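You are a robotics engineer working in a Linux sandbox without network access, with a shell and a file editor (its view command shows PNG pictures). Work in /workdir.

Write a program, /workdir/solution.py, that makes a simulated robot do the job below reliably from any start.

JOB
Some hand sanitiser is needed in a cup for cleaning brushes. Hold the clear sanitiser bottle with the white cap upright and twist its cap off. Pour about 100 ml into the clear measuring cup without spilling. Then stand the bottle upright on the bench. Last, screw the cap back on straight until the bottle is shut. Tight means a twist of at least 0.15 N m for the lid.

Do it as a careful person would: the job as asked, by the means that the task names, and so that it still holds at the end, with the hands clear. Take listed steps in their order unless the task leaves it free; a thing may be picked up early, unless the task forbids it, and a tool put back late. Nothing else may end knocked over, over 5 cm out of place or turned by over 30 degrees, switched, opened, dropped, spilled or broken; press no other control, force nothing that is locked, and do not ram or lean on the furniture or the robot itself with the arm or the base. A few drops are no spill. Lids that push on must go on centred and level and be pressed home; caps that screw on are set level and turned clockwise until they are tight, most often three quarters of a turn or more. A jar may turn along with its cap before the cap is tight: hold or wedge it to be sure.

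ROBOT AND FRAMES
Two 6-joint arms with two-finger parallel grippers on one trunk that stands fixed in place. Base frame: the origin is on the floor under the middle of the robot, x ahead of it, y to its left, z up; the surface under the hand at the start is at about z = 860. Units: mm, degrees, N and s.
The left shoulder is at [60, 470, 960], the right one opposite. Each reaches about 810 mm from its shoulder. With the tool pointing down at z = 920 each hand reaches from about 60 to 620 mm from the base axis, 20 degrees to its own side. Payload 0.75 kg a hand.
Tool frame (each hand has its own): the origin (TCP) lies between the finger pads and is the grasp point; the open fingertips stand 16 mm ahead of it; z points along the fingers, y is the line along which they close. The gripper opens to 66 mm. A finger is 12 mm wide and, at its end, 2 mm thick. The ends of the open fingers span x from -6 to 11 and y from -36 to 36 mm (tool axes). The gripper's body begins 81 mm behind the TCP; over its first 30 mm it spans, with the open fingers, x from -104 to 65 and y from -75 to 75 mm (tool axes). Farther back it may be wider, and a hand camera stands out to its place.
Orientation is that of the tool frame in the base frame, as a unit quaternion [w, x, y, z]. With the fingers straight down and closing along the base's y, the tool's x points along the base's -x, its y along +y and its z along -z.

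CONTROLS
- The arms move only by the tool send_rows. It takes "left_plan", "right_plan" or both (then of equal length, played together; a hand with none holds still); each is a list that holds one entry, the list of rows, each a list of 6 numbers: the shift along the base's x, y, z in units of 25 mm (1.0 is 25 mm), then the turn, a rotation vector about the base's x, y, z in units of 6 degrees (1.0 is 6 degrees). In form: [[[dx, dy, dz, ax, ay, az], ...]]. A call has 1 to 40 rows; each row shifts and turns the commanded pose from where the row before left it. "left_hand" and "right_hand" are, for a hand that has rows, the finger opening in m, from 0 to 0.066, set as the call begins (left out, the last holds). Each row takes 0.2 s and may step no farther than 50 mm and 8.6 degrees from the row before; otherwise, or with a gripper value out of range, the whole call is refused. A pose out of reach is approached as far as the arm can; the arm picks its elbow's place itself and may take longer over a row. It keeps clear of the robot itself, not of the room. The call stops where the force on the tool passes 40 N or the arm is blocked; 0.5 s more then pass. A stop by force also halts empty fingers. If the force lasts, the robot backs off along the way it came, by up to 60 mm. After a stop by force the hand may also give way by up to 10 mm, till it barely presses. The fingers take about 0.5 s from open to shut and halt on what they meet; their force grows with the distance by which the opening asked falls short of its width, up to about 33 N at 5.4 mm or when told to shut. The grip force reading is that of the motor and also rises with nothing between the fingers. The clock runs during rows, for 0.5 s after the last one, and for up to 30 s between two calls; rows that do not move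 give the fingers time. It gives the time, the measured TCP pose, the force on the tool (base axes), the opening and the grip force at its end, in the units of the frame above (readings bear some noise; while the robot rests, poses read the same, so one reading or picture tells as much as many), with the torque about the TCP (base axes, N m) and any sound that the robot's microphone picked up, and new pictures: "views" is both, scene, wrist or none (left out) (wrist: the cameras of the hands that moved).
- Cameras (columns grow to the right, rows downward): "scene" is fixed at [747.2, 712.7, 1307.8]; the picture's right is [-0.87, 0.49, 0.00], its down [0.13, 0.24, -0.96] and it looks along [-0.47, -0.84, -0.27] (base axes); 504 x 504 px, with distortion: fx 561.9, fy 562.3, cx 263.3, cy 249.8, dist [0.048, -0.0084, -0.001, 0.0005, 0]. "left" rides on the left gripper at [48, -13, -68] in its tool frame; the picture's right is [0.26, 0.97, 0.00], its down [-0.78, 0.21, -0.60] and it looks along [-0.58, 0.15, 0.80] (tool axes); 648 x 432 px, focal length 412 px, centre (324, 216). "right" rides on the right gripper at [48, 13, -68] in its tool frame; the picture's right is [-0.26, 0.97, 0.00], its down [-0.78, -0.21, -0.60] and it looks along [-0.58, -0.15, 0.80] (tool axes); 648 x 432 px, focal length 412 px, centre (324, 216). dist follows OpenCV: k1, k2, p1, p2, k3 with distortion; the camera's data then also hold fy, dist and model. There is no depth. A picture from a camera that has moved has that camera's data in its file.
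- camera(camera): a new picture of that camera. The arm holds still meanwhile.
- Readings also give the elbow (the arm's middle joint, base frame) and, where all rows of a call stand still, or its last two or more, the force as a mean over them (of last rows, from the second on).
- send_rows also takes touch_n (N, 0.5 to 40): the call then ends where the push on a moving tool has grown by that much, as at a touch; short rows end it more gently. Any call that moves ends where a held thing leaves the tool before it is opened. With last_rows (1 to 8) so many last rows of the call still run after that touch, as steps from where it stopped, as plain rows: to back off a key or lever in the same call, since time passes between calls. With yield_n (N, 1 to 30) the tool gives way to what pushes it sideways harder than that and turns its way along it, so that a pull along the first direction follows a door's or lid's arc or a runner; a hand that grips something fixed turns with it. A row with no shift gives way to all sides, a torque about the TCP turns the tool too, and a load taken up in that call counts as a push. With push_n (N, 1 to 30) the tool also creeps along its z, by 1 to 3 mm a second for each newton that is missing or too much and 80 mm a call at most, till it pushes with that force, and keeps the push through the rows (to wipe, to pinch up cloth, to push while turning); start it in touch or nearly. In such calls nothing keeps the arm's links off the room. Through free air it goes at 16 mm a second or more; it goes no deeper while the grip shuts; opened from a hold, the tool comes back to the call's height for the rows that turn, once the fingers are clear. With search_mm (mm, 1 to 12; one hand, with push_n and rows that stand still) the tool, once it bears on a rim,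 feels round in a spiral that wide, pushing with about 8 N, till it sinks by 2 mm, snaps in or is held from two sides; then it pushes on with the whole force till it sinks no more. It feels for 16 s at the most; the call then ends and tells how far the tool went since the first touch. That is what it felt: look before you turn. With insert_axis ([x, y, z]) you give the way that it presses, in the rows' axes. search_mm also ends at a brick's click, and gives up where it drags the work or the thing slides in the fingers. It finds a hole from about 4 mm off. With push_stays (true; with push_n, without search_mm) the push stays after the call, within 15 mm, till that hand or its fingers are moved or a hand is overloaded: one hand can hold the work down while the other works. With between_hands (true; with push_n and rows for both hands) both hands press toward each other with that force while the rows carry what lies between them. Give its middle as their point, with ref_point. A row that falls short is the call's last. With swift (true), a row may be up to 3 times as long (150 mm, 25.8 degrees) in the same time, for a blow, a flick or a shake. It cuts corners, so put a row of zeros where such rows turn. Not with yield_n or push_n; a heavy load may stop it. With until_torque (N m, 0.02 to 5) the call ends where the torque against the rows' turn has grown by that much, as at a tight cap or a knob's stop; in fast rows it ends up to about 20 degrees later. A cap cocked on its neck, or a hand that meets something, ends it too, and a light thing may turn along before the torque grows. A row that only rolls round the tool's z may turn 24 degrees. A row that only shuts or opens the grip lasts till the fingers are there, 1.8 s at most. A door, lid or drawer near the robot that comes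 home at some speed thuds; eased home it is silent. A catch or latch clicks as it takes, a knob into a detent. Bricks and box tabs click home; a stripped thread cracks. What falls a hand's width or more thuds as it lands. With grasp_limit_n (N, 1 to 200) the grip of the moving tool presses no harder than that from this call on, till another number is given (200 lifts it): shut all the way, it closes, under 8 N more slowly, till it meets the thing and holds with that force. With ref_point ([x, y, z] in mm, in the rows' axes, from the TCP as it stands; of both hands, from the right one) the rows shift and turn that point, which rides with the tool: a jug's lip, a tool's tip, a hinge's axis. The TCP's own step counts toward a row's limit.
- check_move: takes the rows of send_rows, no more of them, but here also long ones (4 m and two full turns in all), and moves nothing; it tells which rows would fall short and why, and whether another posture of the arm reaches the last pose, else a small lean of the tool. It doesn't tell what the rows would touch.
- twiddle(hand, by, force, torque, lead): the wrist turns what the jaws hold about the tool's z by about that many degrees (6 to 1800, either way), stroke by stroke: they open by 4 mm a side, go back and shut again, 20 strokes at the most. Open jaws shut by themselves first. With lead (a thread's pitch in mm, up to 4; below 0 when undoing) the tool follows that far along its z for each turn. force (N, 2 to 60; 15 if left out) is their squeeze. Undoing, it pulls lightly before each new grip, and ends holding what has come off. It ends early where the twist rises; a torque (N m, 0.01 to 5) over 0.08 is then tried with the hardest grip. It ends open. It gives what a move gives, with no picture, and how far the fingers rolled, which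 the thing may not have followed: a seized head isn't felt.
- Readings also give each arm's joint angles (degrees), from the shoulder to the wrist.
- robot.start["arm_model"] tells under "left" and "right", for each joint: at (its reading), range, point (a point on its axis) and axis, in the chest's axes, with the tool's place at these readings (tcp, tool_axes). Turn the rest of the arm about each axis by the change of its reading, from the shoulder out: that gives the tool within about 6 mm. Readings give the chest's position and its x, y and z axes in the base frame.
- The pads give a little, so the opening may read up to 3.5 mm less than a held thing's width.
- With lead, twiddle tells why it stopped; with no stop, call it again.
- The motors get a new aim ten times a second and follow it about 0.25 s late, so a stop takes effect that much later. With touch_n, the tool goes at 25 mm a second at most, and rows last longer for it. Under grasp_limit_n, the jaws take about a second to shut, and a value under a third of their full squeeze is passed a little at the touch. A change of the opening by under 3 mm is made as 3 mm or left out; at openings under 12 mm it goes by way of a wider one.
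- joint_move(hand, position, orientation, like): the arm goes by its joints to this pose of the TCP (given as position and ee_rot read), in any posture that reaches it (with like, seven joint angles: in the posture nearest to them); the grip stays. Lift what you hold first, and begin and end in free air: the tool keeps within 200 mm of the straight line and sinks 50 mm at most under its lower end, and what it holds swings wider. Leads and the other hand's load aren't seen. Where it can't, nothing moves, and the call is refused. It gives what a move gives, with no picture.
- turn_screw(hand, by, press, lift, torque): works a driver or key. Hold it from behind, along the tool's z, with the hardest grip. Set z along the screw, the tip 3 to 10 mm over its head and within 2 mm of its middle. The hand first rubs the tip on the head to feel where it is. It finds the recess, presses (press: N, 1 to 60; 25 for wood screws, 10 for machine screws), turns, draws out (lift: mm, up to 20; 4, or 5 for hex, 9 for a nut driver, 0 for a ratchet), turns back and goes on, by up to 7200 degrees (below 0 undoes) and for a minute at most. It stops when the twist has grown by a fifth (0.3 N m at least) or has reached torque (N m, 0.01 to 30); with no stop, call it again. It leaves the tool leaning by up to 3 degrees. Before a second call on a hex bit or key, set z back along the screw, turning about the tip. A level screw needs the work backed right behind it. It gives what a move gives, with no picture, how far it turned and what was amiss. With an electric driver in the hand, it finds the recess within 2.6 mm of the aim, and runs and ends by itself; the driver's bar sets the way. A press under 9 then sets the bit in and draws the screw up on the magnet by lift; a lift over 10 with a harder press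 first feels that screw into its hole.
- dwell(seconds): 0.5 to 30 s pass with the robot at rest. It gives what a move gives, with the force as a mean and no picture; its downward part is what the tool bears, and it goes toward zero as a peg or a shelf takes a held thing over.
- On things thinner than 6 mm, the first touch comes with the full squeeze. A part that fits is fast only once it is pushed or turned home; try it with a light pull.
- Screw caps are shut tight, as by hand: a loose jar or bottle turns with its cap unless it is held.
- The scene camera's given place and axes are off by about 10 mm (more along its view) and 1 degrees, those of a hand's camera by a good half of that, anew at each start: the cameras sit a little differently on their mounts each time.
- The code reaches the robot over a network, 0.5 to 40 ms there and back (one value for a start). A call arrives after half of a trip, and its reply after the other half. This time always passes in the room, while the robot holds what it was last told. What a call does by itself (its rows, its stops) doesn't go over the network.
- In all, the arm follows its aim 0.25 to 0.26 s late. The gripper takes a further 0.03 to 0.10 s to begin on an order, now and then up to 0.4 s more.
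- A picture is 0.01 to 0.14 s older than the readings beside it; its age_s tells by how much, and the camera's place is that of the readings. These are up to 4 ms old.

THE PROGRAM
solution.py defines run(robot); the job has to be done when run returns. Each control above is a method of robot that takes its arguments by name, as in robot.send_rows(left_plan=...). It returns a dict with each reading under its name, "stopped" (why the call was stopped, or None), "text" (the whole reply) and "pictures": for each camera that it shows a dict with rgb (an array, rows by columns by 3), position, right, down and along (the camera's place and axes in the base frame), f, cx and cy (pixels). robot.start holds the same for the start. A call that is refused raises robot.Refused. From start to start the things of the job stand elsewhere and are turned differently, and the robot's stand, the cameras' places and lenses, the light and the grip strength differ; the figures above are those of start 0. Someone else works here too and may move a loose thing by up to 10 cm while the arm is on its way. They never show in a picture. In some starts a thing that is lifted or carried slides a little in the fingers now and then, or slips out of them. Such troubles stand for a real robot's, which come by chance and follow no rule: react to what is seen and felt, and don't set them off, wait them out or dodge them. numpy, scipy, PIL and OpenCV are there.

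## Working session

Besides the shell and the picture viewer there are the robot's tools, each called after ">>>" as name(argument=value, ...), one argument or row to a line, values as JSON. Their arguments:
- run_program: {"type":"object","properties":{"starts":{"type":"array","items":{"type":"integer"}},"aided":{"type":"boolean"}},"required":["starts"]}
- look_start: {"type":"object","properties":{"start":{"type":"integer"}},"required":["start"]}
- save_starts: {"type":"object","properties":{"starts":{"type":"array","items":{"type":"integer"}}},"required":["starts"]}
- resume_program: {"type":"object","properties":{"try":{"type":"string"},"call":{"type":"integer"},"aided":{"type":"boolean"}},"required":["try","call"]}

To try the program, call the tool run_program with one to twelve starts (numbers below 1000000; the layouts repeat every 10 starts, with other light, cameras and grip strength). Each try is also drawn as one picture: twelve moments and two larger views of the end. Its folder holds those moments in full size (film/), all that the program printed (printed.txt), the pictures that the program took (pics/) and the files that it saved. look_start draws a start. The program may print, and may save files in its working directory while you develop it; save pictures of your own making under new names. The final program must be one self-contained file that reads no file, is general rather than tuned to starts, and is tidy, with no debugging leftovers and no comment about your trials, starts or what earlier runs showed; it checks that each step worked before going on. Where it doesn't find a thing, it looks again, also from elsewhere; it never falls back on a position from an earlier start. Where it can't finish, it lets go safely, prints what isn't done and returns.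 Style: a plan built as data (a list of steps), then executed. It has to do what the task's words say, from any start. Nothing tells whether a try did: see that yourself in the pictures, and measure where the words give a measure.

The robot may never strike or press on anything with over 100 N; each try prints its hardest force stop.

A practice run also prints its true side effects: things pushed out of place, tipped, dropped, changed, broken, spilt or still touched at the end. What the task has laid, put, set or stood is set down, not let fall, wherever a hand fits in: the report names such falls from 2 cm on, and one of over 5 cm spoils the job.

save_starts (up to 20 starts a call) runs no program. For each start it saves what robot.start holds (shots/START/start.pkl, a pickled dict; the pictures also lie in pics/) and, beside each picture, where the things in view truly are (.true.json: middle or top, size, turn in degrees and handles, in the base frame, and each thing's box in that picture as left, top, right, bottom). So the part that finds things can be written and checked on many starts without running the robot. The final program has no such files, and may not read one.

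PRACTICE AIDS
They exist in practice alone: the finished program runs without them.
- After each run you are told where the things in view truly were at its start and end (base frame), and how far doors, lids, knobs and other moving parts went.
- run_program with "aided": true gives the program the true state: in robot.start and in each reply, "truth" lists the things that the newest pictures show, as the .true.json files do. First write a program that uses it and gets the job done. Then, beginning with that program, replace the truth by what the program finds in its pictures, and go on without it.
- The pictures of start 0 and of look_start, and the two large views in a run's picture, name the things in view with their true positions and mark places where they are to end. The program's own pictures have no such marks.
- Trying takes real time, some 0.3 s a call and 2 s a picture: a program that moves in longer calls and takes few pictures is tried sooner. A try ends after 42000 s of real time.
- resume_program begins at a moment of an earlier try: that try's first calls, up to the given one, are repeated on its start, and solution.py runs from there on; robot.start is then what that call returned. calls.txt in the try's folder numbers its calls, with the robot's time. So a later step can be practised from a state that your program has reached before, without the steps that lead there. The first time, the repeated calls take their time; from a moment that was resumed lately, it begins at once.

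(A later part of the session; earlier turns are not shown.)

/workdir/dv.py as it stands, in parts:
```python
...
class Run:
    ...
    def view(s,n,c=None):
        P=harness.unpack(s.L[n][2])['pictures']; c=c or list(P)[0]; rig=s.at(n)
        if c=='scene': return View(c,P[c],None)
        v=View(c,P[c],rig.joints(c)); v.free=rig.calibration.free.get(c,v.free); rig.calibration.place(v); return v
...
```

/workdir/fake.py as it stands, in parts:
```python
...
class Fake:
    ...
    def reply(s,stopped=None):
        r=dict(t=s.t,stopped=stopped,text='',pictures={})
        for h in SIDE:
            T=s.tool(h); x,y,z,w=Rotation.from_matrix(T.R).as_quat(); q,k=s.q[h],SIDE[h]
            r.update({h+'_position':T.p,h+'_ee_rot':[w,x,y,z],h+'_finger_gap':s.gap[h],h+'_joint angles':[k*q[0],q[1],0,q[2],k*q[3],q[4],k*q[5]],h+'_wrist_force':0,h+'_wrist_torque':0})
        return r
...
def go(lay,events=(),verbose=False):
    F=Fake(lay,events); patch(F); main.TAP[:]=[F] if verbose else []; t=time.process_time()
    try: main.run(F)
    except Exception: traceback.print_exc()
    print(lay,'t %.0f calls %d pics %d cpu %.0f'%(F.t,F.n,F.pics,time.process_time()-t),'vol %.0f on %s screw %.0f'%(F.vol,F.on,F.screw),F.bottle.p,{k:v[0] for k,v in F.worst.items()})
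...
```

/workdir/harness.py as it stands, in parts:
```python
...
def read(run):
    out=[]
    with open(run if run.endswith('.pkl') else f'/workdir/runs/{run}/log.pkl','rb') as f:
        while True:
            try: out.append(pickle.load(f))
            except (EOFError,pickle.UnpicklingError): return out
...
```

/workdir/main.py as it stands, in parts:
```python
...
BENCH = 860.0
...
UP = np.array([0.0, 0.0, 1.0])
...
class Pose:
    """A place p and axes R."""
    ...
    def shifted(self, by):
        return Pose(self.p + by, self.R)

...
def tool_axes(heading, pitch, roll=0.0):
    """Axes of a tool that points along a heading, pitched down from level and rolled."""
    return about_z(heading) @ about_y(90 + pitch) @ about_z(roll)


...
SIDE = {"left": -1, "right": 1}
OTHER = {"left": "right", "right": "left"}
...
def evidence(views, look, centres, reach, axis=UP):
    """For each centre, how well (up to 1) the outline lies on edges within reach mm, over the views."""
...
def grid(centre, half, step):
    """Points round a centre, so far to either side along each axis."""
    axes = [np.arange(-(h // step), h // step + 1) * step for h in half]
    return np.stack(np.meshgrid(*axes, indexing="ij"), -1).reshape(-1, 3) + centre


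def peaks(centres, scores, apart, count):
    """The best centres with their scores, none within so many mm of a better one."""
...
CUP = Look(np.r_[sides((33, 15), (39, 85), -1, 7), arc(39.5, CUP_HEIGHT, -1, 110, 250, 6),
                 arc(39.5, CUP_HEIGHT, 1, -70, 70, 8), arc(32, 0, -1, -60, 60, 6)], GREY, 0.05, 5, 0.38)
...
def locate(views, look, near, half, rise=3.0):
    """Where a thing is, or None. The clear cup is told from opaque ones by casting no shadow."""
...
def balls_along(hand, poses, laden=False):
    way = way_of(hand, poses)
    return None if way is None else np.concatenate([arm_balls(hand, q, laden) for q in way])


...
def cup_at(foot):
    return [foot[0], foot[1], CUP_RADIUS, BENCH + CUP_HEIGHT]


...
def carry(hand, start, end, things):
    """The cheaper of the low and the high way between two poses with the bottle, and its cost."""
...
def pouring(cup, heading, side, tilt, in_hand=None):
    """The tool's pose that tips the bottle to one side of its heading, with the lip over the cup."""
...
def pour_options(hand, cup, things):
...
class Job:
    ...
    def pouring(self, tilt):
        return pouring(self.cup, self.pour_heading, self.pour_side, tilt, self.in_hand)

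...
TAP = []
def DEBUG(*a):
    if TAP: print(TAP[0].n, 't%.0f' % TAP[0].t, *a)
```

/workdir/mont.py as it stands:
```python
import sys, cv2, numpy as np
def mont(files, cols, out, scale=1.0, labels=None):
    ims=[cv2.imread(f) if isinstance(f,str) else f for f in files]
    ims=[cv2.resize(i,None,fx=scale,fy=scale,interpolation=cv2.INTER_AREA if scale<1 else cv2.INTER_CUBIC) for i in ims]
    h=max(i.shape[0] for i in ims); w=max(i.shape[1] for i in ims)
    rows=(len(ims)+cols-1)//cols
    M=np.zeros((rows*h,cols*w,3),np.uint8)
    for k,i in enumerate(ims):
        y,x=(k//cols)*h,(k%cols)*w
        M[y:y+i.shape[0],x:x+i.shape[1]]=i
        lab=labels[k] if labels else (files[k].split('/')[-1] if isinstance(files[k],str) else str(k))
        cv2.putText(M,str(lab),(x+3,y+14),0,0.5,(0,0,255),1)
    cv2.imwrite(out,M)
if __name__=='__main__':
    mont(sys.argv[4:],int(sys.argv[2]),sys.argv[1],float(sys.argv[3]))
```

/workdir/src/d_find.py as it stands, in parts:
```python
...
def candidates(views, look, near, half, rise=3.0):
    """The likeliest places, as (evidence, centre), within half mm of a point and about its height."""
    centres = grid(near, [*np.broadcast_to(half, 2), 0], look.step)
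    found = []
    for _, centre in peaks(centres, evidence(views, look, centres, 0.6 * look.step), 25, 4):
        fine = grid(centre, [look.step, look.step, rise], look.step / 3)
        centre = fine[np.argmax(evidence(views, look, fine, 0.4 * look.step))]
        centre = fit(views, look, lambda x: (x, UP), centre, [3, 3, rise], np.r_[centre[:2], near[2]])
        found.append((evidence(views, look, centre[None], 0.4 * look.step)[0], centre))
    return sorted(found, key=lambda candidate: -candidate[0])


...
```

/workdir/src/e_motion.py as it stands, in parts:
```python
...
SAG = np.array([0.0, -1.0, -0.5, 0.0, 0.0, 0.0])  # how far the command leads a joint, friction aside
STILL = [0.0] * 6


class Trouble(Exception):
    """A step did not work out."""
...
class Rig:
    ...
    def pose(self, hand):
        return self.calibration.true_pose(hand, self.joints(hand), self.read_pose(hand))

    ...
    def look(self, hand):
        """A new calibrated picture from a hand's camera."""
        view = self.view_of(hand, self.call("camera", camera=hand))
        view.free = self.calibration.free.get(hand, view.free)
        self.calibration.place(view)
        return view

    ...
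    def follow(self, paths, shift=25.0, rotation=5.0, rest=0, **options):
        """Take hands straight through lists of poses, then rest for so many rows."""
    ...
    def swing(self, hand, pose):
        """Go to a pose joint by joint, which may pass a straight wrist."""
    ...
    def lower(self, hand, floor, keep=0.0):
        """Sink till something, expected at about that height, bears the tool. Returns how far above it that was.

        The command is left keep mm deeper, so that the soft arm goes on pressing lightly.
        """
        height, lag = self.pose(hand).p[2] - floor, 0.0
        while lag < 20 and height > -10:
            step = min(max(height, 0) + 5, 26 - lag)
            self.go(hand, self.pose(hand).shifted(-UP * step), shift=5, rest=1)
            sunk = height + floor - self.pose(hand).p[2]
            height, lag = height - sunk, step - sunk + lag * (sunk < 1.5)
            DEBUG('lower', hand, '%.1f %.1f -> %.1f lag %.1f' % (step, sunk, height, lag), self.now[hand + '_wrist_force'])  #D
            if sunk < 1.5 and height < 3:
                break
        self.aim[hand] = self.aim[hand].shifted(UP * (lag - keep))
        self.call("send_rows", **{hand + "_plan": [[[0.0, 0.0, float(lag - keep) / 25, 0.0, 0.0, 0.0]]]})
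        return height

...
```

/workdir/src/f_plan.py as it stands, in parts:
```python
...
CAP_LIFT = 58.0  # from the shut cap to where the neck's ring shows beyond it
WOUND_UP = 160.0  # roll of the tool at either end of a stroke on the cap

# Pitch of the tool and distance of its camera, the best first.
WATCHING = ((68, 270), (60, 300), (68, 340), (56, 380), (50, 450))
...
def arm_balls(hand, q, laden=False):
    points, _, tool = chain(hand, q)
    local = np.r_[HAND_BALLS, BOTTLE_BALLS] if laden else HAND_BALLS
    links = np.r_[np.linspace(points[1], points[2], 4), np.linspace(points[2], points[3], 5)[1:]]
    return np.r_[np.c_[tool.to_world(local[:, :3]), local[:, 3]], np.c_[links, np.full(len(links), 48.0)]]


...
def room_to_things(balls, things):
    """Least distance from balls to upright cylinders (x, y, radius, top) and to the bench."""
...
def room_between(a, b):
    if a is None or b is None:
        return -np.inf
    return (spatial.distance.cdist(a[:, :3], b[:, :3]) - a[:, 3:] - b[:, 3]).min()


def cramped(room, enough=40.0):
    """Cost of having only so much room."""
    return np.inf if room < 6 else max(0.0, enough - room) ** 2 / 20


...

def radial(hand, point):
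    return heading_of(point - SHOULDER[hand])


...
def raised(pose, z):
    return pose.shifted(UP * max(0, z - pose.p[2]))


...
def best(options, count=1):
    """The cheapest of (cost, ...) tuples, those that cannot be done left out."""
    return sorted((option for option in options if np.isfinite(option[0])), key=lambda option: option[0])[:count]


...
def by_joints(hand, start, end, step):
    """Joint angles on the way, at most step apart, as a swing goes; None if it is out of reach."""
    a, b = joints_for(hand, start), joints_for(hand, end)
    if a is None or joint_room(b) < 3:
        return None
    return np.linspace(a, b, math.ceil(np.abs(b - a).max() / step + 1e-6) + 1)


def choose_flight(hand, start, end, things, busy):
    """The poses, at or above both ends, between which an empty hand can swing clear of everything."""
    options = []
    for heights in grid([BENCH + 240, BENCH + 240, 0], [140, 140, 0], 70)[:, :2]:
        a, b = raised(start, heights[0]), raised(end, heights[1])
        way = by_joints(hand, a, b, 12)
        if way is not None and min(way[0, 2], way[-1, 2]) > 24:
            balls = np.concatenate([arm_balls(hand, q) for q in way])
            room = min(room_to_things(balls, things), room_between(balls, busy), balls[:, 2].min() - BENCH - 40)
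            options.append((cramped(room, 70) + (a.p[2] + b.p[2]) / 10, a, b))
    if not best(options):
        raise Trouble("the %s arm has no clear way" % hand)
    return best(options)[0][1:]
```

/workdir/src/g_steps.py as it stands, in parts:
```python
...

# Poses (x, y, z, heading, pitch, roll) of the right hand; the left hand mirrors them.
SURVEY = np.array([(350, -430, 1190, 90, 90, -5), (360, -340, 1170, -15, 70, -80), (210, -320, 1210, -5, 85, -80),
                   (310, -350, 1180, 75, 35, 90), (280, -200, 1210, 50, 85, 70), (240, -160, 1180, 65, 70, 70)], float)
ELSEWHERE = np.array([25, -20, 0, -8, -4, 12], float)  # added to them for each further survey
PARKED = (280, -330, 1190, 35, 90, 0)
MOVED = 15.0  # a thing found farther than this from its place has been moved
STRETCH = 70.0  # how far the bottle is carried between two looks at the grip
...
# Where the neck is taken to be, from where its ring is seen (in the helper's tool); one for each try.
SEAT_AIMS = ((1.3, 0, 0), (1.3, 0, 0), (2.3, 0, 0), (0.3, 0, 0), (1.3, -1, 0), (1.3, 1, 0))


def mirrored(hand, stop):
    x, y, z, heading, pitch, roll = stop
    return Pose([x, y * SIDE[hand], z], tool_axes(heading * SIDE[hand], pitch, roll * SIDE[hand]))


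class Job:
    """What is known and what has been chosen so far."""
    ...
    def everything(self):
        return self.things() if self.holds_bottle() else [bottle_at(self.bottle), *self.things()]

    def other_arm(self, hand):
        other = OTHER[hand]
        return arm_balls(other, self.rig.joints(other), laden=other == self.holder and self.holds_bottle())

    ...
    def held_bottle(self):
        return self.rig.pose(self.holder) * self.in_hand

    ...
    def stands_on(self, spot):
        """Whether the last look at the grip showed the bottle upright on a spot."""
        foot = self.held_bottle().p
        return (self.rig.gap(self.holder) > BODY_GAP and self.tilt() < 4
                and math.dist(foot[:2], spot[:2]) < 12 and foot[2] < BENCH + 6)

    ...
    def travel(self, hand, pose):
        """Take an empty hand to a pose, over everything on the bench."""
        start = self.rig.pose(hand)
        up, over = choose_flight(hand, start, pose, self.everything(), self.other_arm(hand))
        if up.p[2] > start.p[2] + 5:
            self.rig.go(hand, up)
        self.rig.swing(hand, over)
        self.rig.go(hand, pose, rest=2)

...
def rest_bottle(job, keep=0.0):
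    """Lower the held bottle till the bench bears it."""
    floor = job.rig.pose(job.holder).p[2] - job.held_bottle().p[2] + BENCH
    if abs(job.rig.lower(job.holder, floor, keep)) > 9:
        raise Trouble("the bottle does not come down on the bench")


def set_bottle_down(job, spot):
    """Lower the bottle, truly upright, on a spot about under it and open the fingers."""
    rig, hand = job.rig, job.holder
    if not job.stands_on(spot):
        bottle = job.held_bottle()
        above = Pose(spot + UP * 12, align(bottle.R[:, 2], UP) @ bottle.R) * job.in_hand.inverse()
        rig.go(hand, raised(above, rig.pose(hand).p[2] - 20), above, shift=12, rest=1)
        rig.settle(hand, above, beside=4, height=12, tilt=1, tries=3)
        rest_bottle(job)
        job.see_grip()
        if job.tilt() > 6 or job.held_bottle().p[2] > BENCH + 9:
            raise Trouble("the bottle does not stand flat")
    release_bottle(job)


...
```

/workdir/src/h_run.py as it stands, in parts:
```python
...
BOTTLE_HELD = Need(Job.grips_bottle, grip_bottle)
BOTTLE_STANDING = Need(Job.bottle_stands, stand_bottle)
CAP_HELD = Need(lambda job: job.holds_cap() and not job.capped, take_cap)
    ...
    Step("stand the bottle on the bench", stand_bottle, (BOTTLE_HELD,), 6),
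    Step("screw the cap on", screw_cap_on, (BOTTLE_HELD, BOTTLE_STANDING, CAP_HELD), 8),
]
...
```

```bash
cd /workdir && cp -r src bak/src_012b && python3 - <<'E'
import re
def sub(path, old, new, count=1):
    s=open(path).read(); assert s.count(old)>=1,(path,old); open(path,'w').write(s.replace(old,new,count))

# A: lowering
s=open('src/e_motion.py').read()
a=s.index('        height, lag = self.pose(hand).p[2] - floor, 0.0'); b=s.index('        self.aim[hand] = self.aim[hand].shifted(UP * (lag - keep))')
s=s[:a]+'''        height, lag = self.pose(hand).p[2] - floor, 0.0
        while lag < 10 and height > -12:
            step = min(max(height, 0) + 3.5, 26)
            stopped = self.follow({hand: [self.pose(hand).shifted(-UP * step)]}, shift=5, rest=1)["stopped"]
            sunk = height + floor - self.pose(hand).p[2]
            height, lag = height - sunk, step - sunk + lag * (sunk < 1.2)
            DEBUG('lower', hand, '%.1f %.1f -> %.1f lag %.1f' % (step, sunk, height, lag), self.now[hand + '_wrist_force'])  #D
            if stopped:
                return height
            if height < 3 and (sunk < 1.2 or lag > 1.5 and self.now[hand + "_wrist_force"][2] > BORNE):
                break
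'''+s[b:]
s=s.replace("STILL = [0.0] * 6\n","STILL = [0.0] * 6\nBORNE = 17.0  # N; the joints' friction alone reads less than this\n")
open('src/e_motion.py','w').write(s)

# B: limits
sub('src/g_steps.py','foot[2] < BENCH + 6)','foot[2] < BENCH + 8)')
sub('src/g_steps.py','if abs(job.rig.lower(job.holder, floor, keep)) > 9:','if abs(job.rig.lower(job.holder, floor, keep)) >= 12:')
sub('src/g_steps.py','job.held_bottle().p[2] > BENCH + 9:','job.held_bottle().p[2] > BENCH + 10:')
# C: aims
sub('src/g_steps.py','SEAT_AIMS = ((1.3, 0, 0), (1.3, 0, 0), (2.3, 0, 0), (0.3, 0, 0), (1.3, -1, 0), (1.3, 1, 0))',
 'SEAT_AIMS = ((0.3, 0, 0), (0.3, 0, 0), (-0.4, 0, 0), (0.9, 0, 0), (0.3, -0.8, 0), (0.3, 0.8, 0))')
sub('src/h_run.py','(BOTTLE_HELD, BOTTLE_STANDING, CAP_HELD), 8)','(BOTTLE_HELD, BOTTLE_STANDING, CAP_HELD), 12)')

# D: flights
s=open('src/g_steps.py').read()
m='''def mirrored(hand, stop):
    x, y, z, heading, pitch, roll = stop
    return Pose([x, y * SIDE[hand], z], tool_axes(heading * SIDE[hand], pitch, roll * SIDE[hand]))


'''
assert m in s; s=s.replace(m,'').replace('PARKED = (280, -330, 1190, 35, 90, 0)\n','')
s=s.replace('''# Poses (x, y, z, heading, pitch, roll) of the right hand; the left hand mirrors them.
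SURVEY''','''# The right hand's stops on the survey, given like PARKED.
SURVEY''')
s=s.replace('''        up, over = choose_flight(hand, start, pose, self.everything(), self.other_arm(hand))
        if up.p[2] > start.p[2] + 5:
            self.rig.go(hand, up)
        self.rig.swing(hand, over)
''','''        up, *stops = choose_flight(hand, start, pose, self.everything(), self.other_arm(hand))
        if up.p[2] > start.p[2] + 5:
            self.rig.go(hand, up)
        for stop in stops:
            self.rig.swing(hand, stop)
''')
open('src/g_steps.py','w').write(s)
s=open('src/f_plan.py').read()
s=s.replace('''WOUND_UP = 160.0  # roll of the tool at either end of a stroke on the cap
''','''WOUND_UP = 160.0  # roll of the tool at either end of a stroke on the cap
PARKED = (280, -330, 1190, 35, 90, 0)  # x, y, z, heading, pitch and roll of the right hand; the left mirrors it
''')
s=s.replace('def radial(hand, point):',m+'def radial(hand, point):')
a=s.index('def choose_flight')
s=s[:a]+'''def choose_flight(hand, start, end, things, busy):
    """The poses, from above the start to above the end, through which an empty hand can swing clear of everything."""
    options = []
    for first, last, _ in grid([BENCH + 240, BENCH + 240, 0], [140, 140, 0], 70):
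        for detour in ([], [mirrored(hand, PARKED)]):
            stops = [raised(start, first), *detour, raised(end, last)]
            legs = [by_joints(hand, a, b, 12) for a, b in zip(stops, stops[1:])]
            if all(leg is not None and leg[:, 2].min() > 24 for leg in legs):
                balls = np.concatenate([arm_balls(hand, q) for leg in legs for q in leg])
                room = min(room_to_things(balls, things), room_between(balls, busy), balls[:, 2].min() - BENCH - 40)
                options.append((cramped(room - 12, 58) + (stops[0].p[2] + stops[-1].p[2]) / 10 + 40 * len(detour), stops, room))
    if not best(options):
        raise Trouble("the %s arm has no clear way" % hand)
    DEBUG('flight', hand, 'room %.0f' % best(options)[0][2], len(best(options)[0][1]))  #D
    return best(options)[0][1]
'''
open('src/f_plan.py','w').write(s)

# E: always weigh the place where the thing was
sub('src/d_find.py','''    found = []
    for _, centre in peaks(centres, evidence(views, look, centres, 0.6 * look.step), 25, 4):
''','''    scores, found = evidence(views, look, centres, 0.6 * look.step), []
    nearby = np.linalg.norm(centres - near, axis=1) < 12
    for _, centre in peaks(centres, scores, 25, 4) + peaks(centres[nearby], scores[nearby], 25, 1):
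''')
E
python3 build.py && sed -i "s/h+'_wrist_force':0,/h+'_wrist_force':[0,0,0],/" fake.py && (for i in 0 1 2 3 4 5 6 7 8 9; do python3 fake.py ${i}v > /tmp/f$i.txt 2>&1 & done; wait; for i in 0 1 2 3 4 5 6 7 8 9; do grep flight /tmp/f$i.txt | awk '{printf "%s/%s ",$6,$7}'; echo; grep -E "Trying|!!|Traceback" /tmp/f$i.txt; tail -1 /tmp/f$i.txt; done); nproc
```

```text
60/2 60/2 60/2 55/2 60/2 60/2 60/2 60/2 
0 t 207 calls 196 pics 77 cpu 4 vol 97 on True screw -2 [300. 100. 860.] {'things': 2, 'arms': 21, 'bench': -5, 'bottle': -28}
60/2 60/2 60/2 54/2 60/2 60/2 60/2 60/2 
1 t 211 calls 204 pics 81 cpu 4 vol 97 on True screw -2 [330. 100. 860.] {'things': 2, 'arms': 21, 'bench': -5, 'bottle': -28}
60/2 60/2 60/2 54/2 60/2 60/2 60/2 60/2 
2 t 211 calls 203 pics 80 cpu 3 vol 97 on True screw -2 [330. 100. 860.] {'things': 2, 'arms': 21, 'bench': -5, 'bottle': -28}
60/2 60/2 60/2 54/2 60/2 60/2 60/2 60/2 
3 t 206 calls 196 pics 77 cpu 4 vol 97 on True screw -2 [360. 130. 860.] {'things': 2, 'arms': 21, 'bench': -5, 'bottle': -28}
60/2 60/2 60/2 60/2 60/2 60/2 60/2 60/2 
4 t 191 calls 177 pics 69 cpu 4 vol 97 on True screw -2 [ 360. -110.  860.] {'things': 2, 'arms': 21, 'bench': -5, 'bottle': -28}
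60/2 60/2 60/2 60/2 60/2 59/2 60/2 60/2 
5 t 207 calls 196 pics 77 cpu 4 vol 97 on True screw -2 [ 330. -110.  860.] {'things': 2, 'arms': 21, 'bench': -5, 'bottle': -28}
60/2 60/2 60/2 60/2 60/2 60/2 60/2 60/2 
6 t 216 calls 207 pics 82 cpu 3 vol 97 on True screw -2 [ 360. -110.  860.] {'things': 2, 'arms': 21, 'bench': -5, 'bottle': -28}
60/2 60/2 60/2 56/2 60/2 60/2 60/2 60/2 
7 t 213 calls 203 pics 80 cpu 3 vol 97 on True screw -2 [300.  70. 860.] {'things': 2, 'arms': 21, 'bench': -5, 'bottle': -28}
60/2 60/2 60/2 60/2 60/2 60/2 60/2 60/2 
8 t 215 calls 205 pics 81 cpu 3 vol 97 on True screw -2 [ 359.9 -110.   860. ] {'things': 2, 'arms': 21, 'bench': -5, 'bottle': -28}
60/2 60/2 60/2 60/2 60/2 60/2 60/2 60/2 
9 t 207 calls 196 pics 77 cpu 4 vol 97 on True screw -2 [ 360. -110.  860.] {'things': 2, 'arms': 21, 'bench': -5, 'bottle': -28}
2
```

```bash
cd /workdir && cat > t35.py <<'E'
from dv import *
import main
R=Run('012_start20',36); main.TAP.append(type('T',(),{'n':0,'t':0}))
for n in (101,107): print(locate([R.view(n)],CUP,np.array([373,219.9,860]),130))
E
rm -f runs/012_start20/cal.pkl; python3 t35.py; cat > allfake.sh <<'E'
#!/bin/bash
# allfake.sh events...
for e in "$@"; do for i in 0 1 2 3 4 5 6 7 8 9; do echo $i$e; done; done | OMP_NUM_THREADS=1 xargs -P 2 -I{} sh -c 'python3 fake.py {} > /tmp/fk_{}.txt 2>&1'
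for e in "$@"; do for i in 0 1 2 3 4 5 6 7 8 9; do f=/tmp/fk_$i$e.txt; if grep -qE "Not done|!!|Traceback" $f; then echo "--- $i$e"; uniq -c $f | cut -c1-220; else echo -n "$i$e ok($(grep -c Trying $f)) "; fi; done; echo; done
E
chmod +x allfake.sh; time ./allfake.sh f g h l k m
```

```text
0 t0 locate ['CUP'] 0.41 [376.7 221.9 861.7] [3.7 2.  1.7]
[376.7 221.9 861.7]
0 t0 locate ['CUP'] 0.48 [373.1 219.7 862.5] [ 0.1 -0.2  2.5]
[373.1 219.7 862.5]
--- 0f
      1 0f: Trying to lay the cap down: the cap is not where it was.
      4 Trying to lay the cap down: there is no clear way to the cap.
      1 The cup reads 0 ml of the 100 wanted.
      1 Not done: lay the cap down; pour 100 ml; stand the bottle on the bench; screw the cap on.
      1 0 t 121 calls 94 pics 33 cpu 3 vol 0 on False screw 320 [300. 100. 860.] {'things': 72, 'arms': 22, 'bench': -5, 'bottle': -28}
--- 1f
      1 1f: Trying to lay the cap down: the cap is not where it was.
      4 Trying to lay the cap down: there is no clear way to the cap.
      1 The cup reads 0 ml of the 100 wanted.
      1 Not done: lay the cap down; pour 100 ml; stand the bottle on the bench; screw the cap on.
      1 1 t 125 calls 98 pics 35 cpu 2 vol 0 on False screw 320 [330. 100. 860.] {'things': 43, 'arms': 22, 'bench': -5, 'bottle': -28}
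--- 2f
      1 2f: Trying to lay the cap down: the cap is not where it was.
      4 Trying to lay the cap down: there is no clear way to the cap.
      1 The cup reads 0 ml of the 100 wanted.
      1 Not done: lay the cap down; pour 100 ml; stand the bottle on the bench; screw the cap on.
      1 2 t 126 calls 100 pics 36 cpu 2 vol 0 on False screw 320 [330. 100. 860.] {'things': 50, 'arms': 22, 'bench': -5, 'bottle': -28}
--- 3f
      1 3f: Trying to lay the cap down: the cap is not where it was.
      4 Trying to lay the cap down: there is no clear way to the cap.
      1 The cup reads 0 ml of the 100 wanted.
      1 Not done: lay the cap down; pour 100 ml; stand the bottle on the bench; screw the cap on.
      1 3 t 121 calls 94 pics 33 cpu 2 vol 0 on False screw 280 [359.8 130.1 860. ] {'things': 61, 'arms': 22, 'bench': -5, 'bottle': -28}
--- 4f
      1 4f: Trying to lay the cap down: the cap is not where it was.
      4 Trying to lay the cap down: there is no clear way to the cap.
      1 The cup reads 0 ml of the 100 wanted.
      1 Not done: lay the cap down; pour 100 ml; stand the bottle on the bench; screw the cap on.
      1 4 t 106 calls 74 pics 25 cpu 3 vol 0 on False screw 320 [ 369.1 -108.1  860. ] {'things': 79, 'arms': 22, 'bench': -5, 'bottle': -28}
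--- 5f
      1 5f: Trying to lay the cap down: the cap is not where it was.
      4 Trying to lay the cap down: there is no clear way to the cap.
      1 The cup reads 0 ml of the 100 wanted.
      1 Not done: lay the cap down; pour 100 ml; stand the bottle on the bench; screw the cap on.
      1 5 t 118 calls 90 pics 31 cpu 3 vol 0 on False screw 270 [ 330.2 -109.9  860. ] {'things': 55, 'arms': 22, 'bench': -5, 'bottle': -28}
--- 6f
      1 6f: Trying to lay the cap down: the cap is not where it was.
      4 Trying to lay the cap down: there is no clear way to the cap.
      1 The cup reads 0 ml of the 100 wanted.
      1 Not done: lay the cap down; pour 100 ml; stand the bottle on the bench; screw the cap on.
      1 6 t 120 calls 92 pics 32 cpu 2 vol 0 on False screw 320 [ 360. -110.  860.] {'things': 115, 'arms': 22, 'bench': -5, 'bottle': -28}
--- 7f
      1 7f: Trying to lay the cap down: the cap is not where it was.
      4 Trying to lay the cap down: there is no clear way to the cap.
      1 The cup reads 0 ml of the 100 wanted.
      1 Not done: lay the cap down; pour 100 ml; stand the bottle on the bench; screw the cap on.
      1 7 t 128 calls 100 pics 36 cpu 2 vol 0 on False screw 320 [300.  70. 860.] {'things': 30, 'arms': 22, 'bench': -5, 'bottle': -28}
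--- 8f
      1 8f: Trying to lay the cap down: the cap is not where it was.
      4 Trying to lay the cap down: there is no clear way to the cap.
      1 The cup reads 0 ml of the 100 wanted.
      1 Not done: lay the cap down; pour 100 ml; stand the bottle on the bench; screw the cap on.
      1 8 t 121 calls 94 pics 33 cpu 2 vol 0 on False screw 320 [ 359.8 -110.1  860. ] {'things': 56, 'arms': 22, 'bench': -5, 'bottle': -28}
--- 9f
      1 9f: Trying to lay the cap down: the cap is not where it was.
      4 Trying to lay the cap down: there is no clear way to the cap.
      1 The cup reads 0 ml of the 100 wanted.
      1 Not done: lay the cap down; pour 100 ml; stand the bottle on the bench; screw the cap on.
      1 9 t 118 calls 90 pics 31 cpu 3 vol 0 on False screw 320 [ 360. -110.  860.] {'things': 46, 'arms': 22, 'bench': -5, 'bottle': -28}

--- 0g
      1 0g: Trying to screw the cap on: the cap is not seen in the fingers.
      1 Trying to screw the cap on: the cap is not where it was.
     10 Trying to screw the cap on: there is no clear way to the cap.
      1 The cup reads 97 ml of the 100 wanted.
      1 Not done: screw the cap on.
      1 0 t 252 calls 242 pics 98 cpu 4 vol 97 on False screw 320 [300. 100. 860.] {'things': 2, 'arms': 22, 'bench': -5, 'bottle': -28}
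--- 1g
      1 1g: Trying to screw the cap on: the cap is not seen in the fingers.
      1 Trying to screw the cap on: the cap is not where it was.
     10 Trying to screw the cap on: there is no clear way to the cap.
      1 The cup reads 97 ml of the 100 wanted.
      1 Not done: screw the cap on.
      1 1 t 256 calls 250 pics 102 cpu 4 vol 97 on False screw 320 [330. 100. 860.] {'things': 2, 'arms': 22, 'bench': -5, 'bottle': -28}
--- 2g
      1 2g: Trying to screw the cap on: the cap is not seen in the fingers.
      1 Trying to screw the cap on: the cap is not where it was.
     10 Trying to screw the cap on: there is no clear way to the cap.
      1 The cup reads 97 ml of the 100 wanted.
      1 Not done: screw the cap on.
      1 2 t 255 calls 249 pics 101 cpu 3 vol 97 on False screw 320 [330. 100. 860.] {'things': 2, 'arms': 22, 'bench': -5, 'bottle': -28}
--- 3g
      1 3g: Trying to screw the cap on: the cap is not seen in the fingers.
      1 Trying to screw the cap on: the cap is not where it was.
     10 Trying to screw the cap on: there is no clear way to the cap.
      1 The cup reads 97 ml of the 100 wanted.
      1 Not done: screw the cap on.
      1 3 t 251 calls 242 pics 98 cpu 4 vol 97 on False screw 280 [360. 130. 860.] {'things': 2, 'arms': 22, 'bench': -5, 'bottle': -28}
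--- 4g
      1 4g: Trying to screw the cap on: the cap is not seen in the fingers.
      1 Trying to screw the cap on: the cap is not where it was.
     10 Trying to screw the cap on: there is no clear way to the cap.
      1 The cup reads 97 ml of the 100 wanted.
      1 Not done: screw the cap on.
      1 4 t 236 calls 223 pics 90 cpu 4 vol 97 on False screw 320 [ 360. -110.  860.] {'things': 2, 'arms': 22, 'bench': -5, 'bottle': -28}
--- 5g
      1 5g: Trying to screw the cap on: the cap is not seen in the fingers.
      1 Trying to screw the cap on: the cap is not where it was.
     10 Trying to screw the cap on: there is no clear way to the cap.
      1 The cup reads 97 ml of the 100 wanted.
      1 Not done: screw the cap on.
      1 5 t 251 calls 242 pics 98 cpu 4 vol 97 on False screw 270 [ 330. -110.  860.] {'things': 2, 'arms': 22, 'bench': -5, 'bottle': -28}
--- 6g
      1 6g: Trying to screw the cap on: the cap is not seen in the fingers.
      1 Trying to screw the cap on: the cap is not where it was.
     10 Trying to screw the cap on: there is no clear way to the cap.
      1 The cup reads 97 ml of the 100 wanted.
      1 Not done: screw the cap on.
      1 6 t 261 calls 253 pics 103 cpu 3 vol 97 on False screw 320 [ 360. -110.  860.] {'things': 2, 'arms': 22, 'bench': -5, 'bottle': -28}
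--- 7g
      1 7g: Trying to screw the cap on: the cap is not seen in the fingers.
      1 Trying to screw the cap on: the cap is not where it was.
     10 Trying to screw the cap on: there is no clear way to the cap.
      1 The cup reads 97 ml of the 100 wanted.
      1 Not done: screw the cap on.
      1 7 t 257 calls 249 pics 101 cpu 3 vol 97 on False screw 320 [300.  70. 860.] {'things': 2, 'arms': 22, 'bench': -5, 'bottle': -28}
--- 8g
      1 8g: Trying to screw the cap on: the cap is not seen in the fingers.
      1 Trying to screw the cap on: the cap is not where it was.
     10 Trying to screw the cap on: there is no clear way to the cap.
      1 The cup reads 97 ml of the 100 wanted.
      1 Not done: screw the cap on.
      1 8 t 259 calls 251 pics 102 cpu 3 vol 97 on False screw 320 [ 359.9 -110.   860. ] {'things': 2, 'arms': 22, 'bench': -5, 'bottle': -28}
--- 9g
      1 9g: Trying to screw the cap on: the cap is not seen in the fingers.
      1 Trying to screw the cap on: the cap is not where it was.
     10 Trying to screw the cap on: there is no clear way to the cap.
      1 The cup reads 97 ml of the 100 wanted.
      1 Not done: screw the cap on.
      1 9 t 251 calls 242 pics 98 cpu 4 vol 97 on False screw 320 [ 360. -110.  860.] {'things': 2, 'arms': 22, 'bench': -5, 'bottle': -28}

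0h ok(1) 1h ok(1) 2h ok(1) 3h ok(1) 4h ok(1) 5h ok(1) 6h ok(1) 7h ok(1) 8h ok(1) 9h ok(1) 
--- 0l
      1 0l: Trying to pour 100 ml: the cup is not where it was.
      5 Trying to pour 100 ml: there is no clear way to pour into the cup and watch it.
      1 The cup reads 0 ml of the 100 wanted.
      1 Not done: pour 100 ml; stand the bottle on the bench; screw the cap on.
      1 0 t 126 calls 103 pics 38 cpu 4 vol 0 on False screw 320 [277.  234.1 860. ] {'things': 49, 'arms': 22, 'bench': -5, 'bottle': -28}
1l ok(1) 2l ok(1) --- 3l
      1 3l: Trying to pour 100 ml: the cup is not where it was.
      5 Trying to pour 100 ml: there is no clear way to pour into the cup and watch it.
      1 The cup reads 0 ml of the 100 wanted.
      1 Not done: pour 100 ml; stand the bottle on the bench; screw the cap on.
      1 3 t 125 calls 102 pics 38 cpu 3 vol 0 on False screw 280 [385.  164.4 860. ] {'things': -22, 'arms': 22, 'bench': -5, 'bottle': -28}
4l ok(1) --- 5l
      1 5l: Trying to pour 100 ml: the cup is not where it was.
      5 Trying to pour 100 ml: there is no clear way to pour into the cup and watch it.
      1 The cup reads 0 ml of the 100 wanted.
      1 Not done: pour 100 ml; stand the bottle on the bench; screw the cap on.
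      1 5 t 123 calls 100 pics 37 cpu 4 vol 0 on False screw 270 [299.8  78.7 860. ] {'things': 3, 'arms': 22, 'bench': -5, 'bottle': -28}
6l ok(1) 7l ok(1) --- 8l
      1 8l: Trying to pour 100 ml: the cup is not where it was.
      5 Trying to pour 100 ml: there is no clear way to pour into the cup and watch it.
      1 The cup reads 0 ml of the 100 wanted.
      1 Not done: pour 100 ml; stand the bottle on the bench; screw the cap on.
      1 8 t 129 calls 106 pics 40 cpu 3 vol 0 on False screw 320 [355.7 131.4 860. ] {'things': -23, 'arms': 22, 'bench': -5, 'bottle': -28}
--- 9l
      1 9l: Trying to pour 100 ml: the cup is not where it was.
      5 Trying to pour 100 ml: there is no clear way to pour into the cup and watch it.
      1 The cup reads 0 ml of the 100 wanted.
      1 Not done: pour 100 ml; stand the bottle on the bench; screw the cap on.
      1 9 t 124 calls 100 pics 37 cpu 4 vol 0 on False screw 320 [304.8 129.9 860. ] {'things': -28, 'arms': 22, 'bench': -5, 'bottle': -28}

--- 0k
      1 0k: Trying to pour 100 ml: there is no clear way to pour into the cup and watch it.
      5 Trying to pour 100 ml: there is no clear way to pour into the cup and watch it.
      1 The cup reads 0 ml of the 100 wanted.
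      1 Not done: pour 100 ml; stand the bottle on the bench; screw the cap on.
      1 0 t 110 calls 85 pics 31 cpu 3 vol 0 on False screw 320 [300. 100. 860.] {'things': 89, 'arms': 22, 'bench': -5, 'bottle': -28}
1k ok(0) 2k ok(0) --- 3k
      1 3k: Trying to pour 100 ml: there is no clear way to pour into the cup and watch it.
      5 Trying to pour 100 ml: there is no clear way to pour into the cup and watch it.
      1 The cup reads 0 ml of the 100 wanted.
      1 Not done: pour 100 ml; stand the bottle on the bench; screw the cap on.
      1 3 t 110 calls 85 pics 31 cpu 3 vol 0 on False screw 280 [359.8 130.1 860. ] {'things': -5, 'arms': 22, 'bench': -5, 'bottle': -28}
4k ok(0) 5k ok(0) 6k ok(0) --- 7k
      1 7k: Trying to pour 100 ml: there is no clear way to pour into the cup and watch it.
      5 Trying to pour 100 ml: there is no clear way to pour into the cup and watch it.
      1 The cup reads 0 ml of the 100 wanted.
      1 Not done: pour 100 ml; stand the bottle on the bench; screw the cap on.
      1 7 t 117 calls 91 pics 34 cpu 3 vol 0 on False screw 320 [300.  70. 860.] {'things': 4, 'arms': 22, 'bench': -5, 'bottle': -28}
8k ok(0) --- 9k
      1 9k: Trying to pour 100 ml: there is no clear way to pour into the cup and watch it.
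      5 Trying to pour 100 ml: there is no clear way to pour into the cup and watch it.
      1 The cup reads 0 ml of the 100 wanted.
      1 Not done: pour 100 ml; stand the bottle on the bench; screw the cap on.
      1 9 t 106 calls 81 pics 29 cpu 3 vol 0 on False screw 320 [ 360. -110.  860.] {'things': -33, 'arms': 22, 'bench': -5, 'bottle': -28}

0m ok(0) --- 1m
      1 1m: Trying to screw the cap on: there is no clear way to the cap.
     11 Trying to screw the cap on: there is no clear way to the cap.
      1 The cup reads 97 ml of the 100 wanted.
      1 Not done: screw the cap on.
      1 1 t 241 calls 240 pics 100 cpu 3 vol 97 on False screw 320 [330. 100. 860.] {'things': 2, 'arms': 22, 'bench': -5, 'bottle': -28}
2m ok(0) --- 3m
      1 3m: Trying to screw the cap on: there is no clear way to the cap.
     11 Trying to screw the cap on: there is no clear way to the cap.
      1 The cup reads 97 ml of the 100 wanted.
      1 Not done: screw the cap on.
      1 3 t 234 calls 232 pics 96 cpu 4 vol 97 on False screw 280 [360. 130. 860.] {'things': 2, 'arms': 22, 'bench': -5, 'bottle': -28}
4m ok(0) 5m ok(0) 6m ok(0) --- 7m
      1 7m: Trying to screw the cap on: there is no clear way to the cap.
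     11 Trying to screw the cap on: there is no clear way to the cap.
      1 The cup reads 97 ml of the 100 wanted.
      1 Not done: screw the cap on.
      1 7 t 242 calls 239 pics 99 cpu 4 vol 97 on False screw 320 [300.  70. 860.] {'things': 2, 'arms': 22, 'bench': -5, 'bottle': -28}
8m ok(0) 9m ok(0) 
real	1m47.345s
user	3m27.293s
sys	0m2.621s
```

```bash
cd /workdir && cat > t36.py <<'E'
import sys,fake,main
from main import *
orig=main.choose_pour
def cp(hand,camera,start,cup,others):
    try: return orig(hand,camera,start,cup,others)
    except Trouble:
        things=[cup_at(cup),*others]; P=best(pour_options(hand,cup,others),10)
        C=[carry(hand,start,pouring(cup,h,s,0),things)[0] for c,h,s in P]
        print('  hand',hand,'start',start.p,'cup',cup,'pours',len(P),'carry ok',np.isfinite(C).sum(),'start room %.0f'%room_to_things(balls_along(hand,[start],True),things), 'other hand pours',len(best(pour_options(OTHER[hand],cup,others),10)), 'nearest other %.0f'%min(math.dist(o[:2],cup[:2])-o[2] for o in others))
        raise SystemExit
main.choose_pour=cp
for a in '0l 3l 5l 8l 9l 0k 3k 7k 9k'.split():
    print(a,end='')
    try: fake.go(int(a[0]),[fake.EV[a[1]]()])
    except SystemExit: pass
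E
python3 t36.py 2>&1 | grep -v "^Trying"
```

```text
0lTrying to pour 100 ml: the cup is not where it was.
  hand right start [277.  234.1 988. ] cup [420. 280. 860.] pours 0 carry ok 0 start room 49 other hand pours 10 nearest other 168
3lTrying to pour 100 ml: the cup is not where it was.
  hand right start [385.3 204.3 988. ] cup [390. 250. 860.] pours 4 carry ok 0 start room -22 other hand pours 10 nearest other 124
5lTrying to pour 100 ml: the cup is not where it was.
  hand left start [319.7  98.5 988. ] cup [360. 220. 860.] pours 10 carry ok 0 start room 3 other hand pours 10 nearest other 104
8lTrying to pour 100 ml: the cup is not where it was.
  hand left start [416.  151.5 988. ] cup [420. 250. 860.] pours 10 carry ok 0 start room -23 other hand pours 0 nearest other 259
9lTrying to pour 100 ml: the cup is not where it was.
  hand left start [364.9  89.8 988. ] cup [390. 100. 860.] pours 10 carry ok 0 start room -28 other hand pours 10 nearest other 211
0k  hand right start [299.9 100.  963. ] cup [450. 250. 860.] pours 0 carry ok 0 start room 144 other hand pours 10 nearest other 204
3k  hand right start [360. 130. 963.] cup [360. 310. 860.] pours 0 carry ok 0 start room 111 other hand pours 10 nearest other 81
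7k  hand right start [300.  70. 963.] cup [390.  10. 860.] pours 10 carry ok 0 start room 5 other hand pours 10 nearest other 196
9k  hand left start [ 360. -110.  963.] cup [360. 100. 860.] pours 10 carry ok 0 start room -13 other hand pours 10 nearest other 223
```

```bash
cd /workdir && for r in runs/010_start* runs/012_start*; do echo -n "$(basename $r): "; grep "locate \['CUP'\]" $r/out.txt | awk '{printf "%s ",$5}'; echo; done; grep -h " pour -\?[0-9]" runs/010_start*/out.txt runs/012_start*/out.txt | cut -c1-120
```

```text
010_start20: 0.60 0.58 0.60 0.61 
010_start21: 0.62 0.60 0.61 0.60 
010_start22: 0.58 0.59 0.62 0.62 
010_start23: 0.52 0.59 0.49 0.51 
010_start24: 0.62 0.58 0.62 0.61 
010_start25: 0.57 0.63 0.58 0.56 
010_start26: 0.56 0.61 0.56 0.55 
010_start27: 0.61 0.59 0.62 0.62 
010_start28: 0.60 0.61 0.66 0.65 
010_start29: 0.58 0.51 
012_start20: 0.60 0.53 0.33 0.28 0.27 0.22 0.46 0.50 0.50 
012_start21: 0.62 0.59 0.58 0.59 
012_start22: 0.58 0.60 0.60 0.62 
012_start23: 0.51 0.57 0.66 0.48 0.50 
012_start24: 0.61 0.59 0.63 0.63 0.65 
012_start25: 0.57 0.52 0.59 0.56 
012_start29: 0.59 0.56 0.51 0.52 
012_start30: 0.60 
012_start31: 0.58 0.60 0.56 0.56 
012_start32: 0.57 0.60 0.62 0.64 
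70 t98 STEP pour 100 ml
70 t98 pour 81.6057606485203 -1 [ 368.3  375.6 1001.6] [ -5.7 -37.  -92.7]
77 t104 STEP pour 100 ml
77 t104 pour 69.63673639489954 -1 [ 522.5  197.6 1002. ] [  3.4 -37.3 -92.7]
74 t101 STEP pour 100 ml
74 t101 pour 64.62039507529488 -1 [456.4 292.9 994.6] [ -6.9 -36.8 -92.7]
70 t96 STEP pour 100 ml
70 t96 pour 55.41819335175727 1 [ 159.8  340.4 1012.6] [ 28.3 -24.6 -92.7]
55 t83 STEP pour 100 ml
55 t83 pour -61.404327898619876 1 [ 494.2 -156.8 1005.4] [ -0.3  37.5 -92.7]
71 t98 STEP pour 100 ml
71 t98 pour -50.721014083212296 1 [ 431.  -120.6 1004.7] [-16.3  53.5 -82.9]
71 t98 STEP pour 100 ml
71 t98 pour -60.9206187437252 1 [ 484.9 -170.9  994.1] [ 11.1  63.3 -76.6]
74 t106 STEP pour 100 ml
74 t106 pour 54.82335132218255 -1 [442.   94.5 991.8] [ -5.6 -37.  -92.7]
73 t98 STEP pour 100 ml
73 t98 pour -46.594770803812665 1 [ 507.7 -145.   999. ] [-14.7  62.6 -76.6]
84 t115 STEP pour 100 ml
84 t115 pour -47.82357912814135 1 [ 463.4 -204.1 1000.1] [-15.5  62.4 -76.6]
Trying to pour 100 ml: the bottle has slipped out.
91 t125 STEP pour 100 ml
Trying to pour 100 ml: it is not to be seen near (365, 98).
105 t146 STEP pour 100 ml
Trying to pour 100 ml: it is not to be seen near (365, 98).
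118 t162 STEP pour 100 ml
Trying to pour 100 ml: it is not to be seen near (365, 98).
Not done: pour 100 ml; stand the bottle on the bench; screw the cap on.
97 t132 STEP pour 100 ml
97 t132 pour -22.61932867820854 -1 [ 63.9  63.  992.9] [ 52.3  37.4 -76.6]
Trying to pour 100 ml: the right arm was stopped: stopped (right hand): the force on the tool passed its limit at 40 N (
103 t144 STEP pour 100 ml
103 t144 pour -22.61932867820854 -1 [ 63.9  63.  992.9] [ 52.3  37.4 -76.6]
84 t111 STEP pour 100 ml
97 t128 pour 69.62135565630295 -1 [ 522.5  197.4 1002. ] [  3.3 -37.3 -92.7]
84 t108 STEP pour 100 ml
84 t108 pour 64.62473278032978 -1 [456.8 293.4 994.5] [ -6.8 -36.8 -92.7]
75 t99 STEP pour 100 ml
75 t99 pour 55.49335937600301 1 [ 159.1  340.6 1012.3] [ 28.2 -24.6 -92.7]
Trying to pour 100 ml: forced.
107 t128 STEP pour 100 ml
57 t86 STEP pour 100 ml
57 t86 pour -52.11463946920264 1 [ 463.2 -210.3 1009.4] [ -7.3  55.4 -82.9]
61 t91 pour -60.90314867537802 1 [ 497.1 -150.9 1005.5] [ -0.4  37.5 -92.7]
71 t97 STEP pour 100 ml
71 t97 pour -50.82843292957111 1 [ 442.9 -195.6  991.3] [-18.7  61.5 -76.6]
77 t100 STEP pour 100 ml
77 t100 pour -47.75677291820171 1 [ 463.3 -203.4  999.9] [-15.5  62.4 -76.6]
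Not done: lay the cap down; pour 100 ml; stand the bottle on the bench; screw the cap on; take the cap's hand away.
84 t106 STEP pour 100 ml
84 t106 pour 69.69192295445126 -1 [520.3 192.6 999.5] [  3.3 -37.3 -92.7]
80 t104 STEP pour 100 ml
80 t104 pour 64.64735166861024 -1 [ 453.2  296.  1001.3] [ -6.8 -36.8 -92.7]
```

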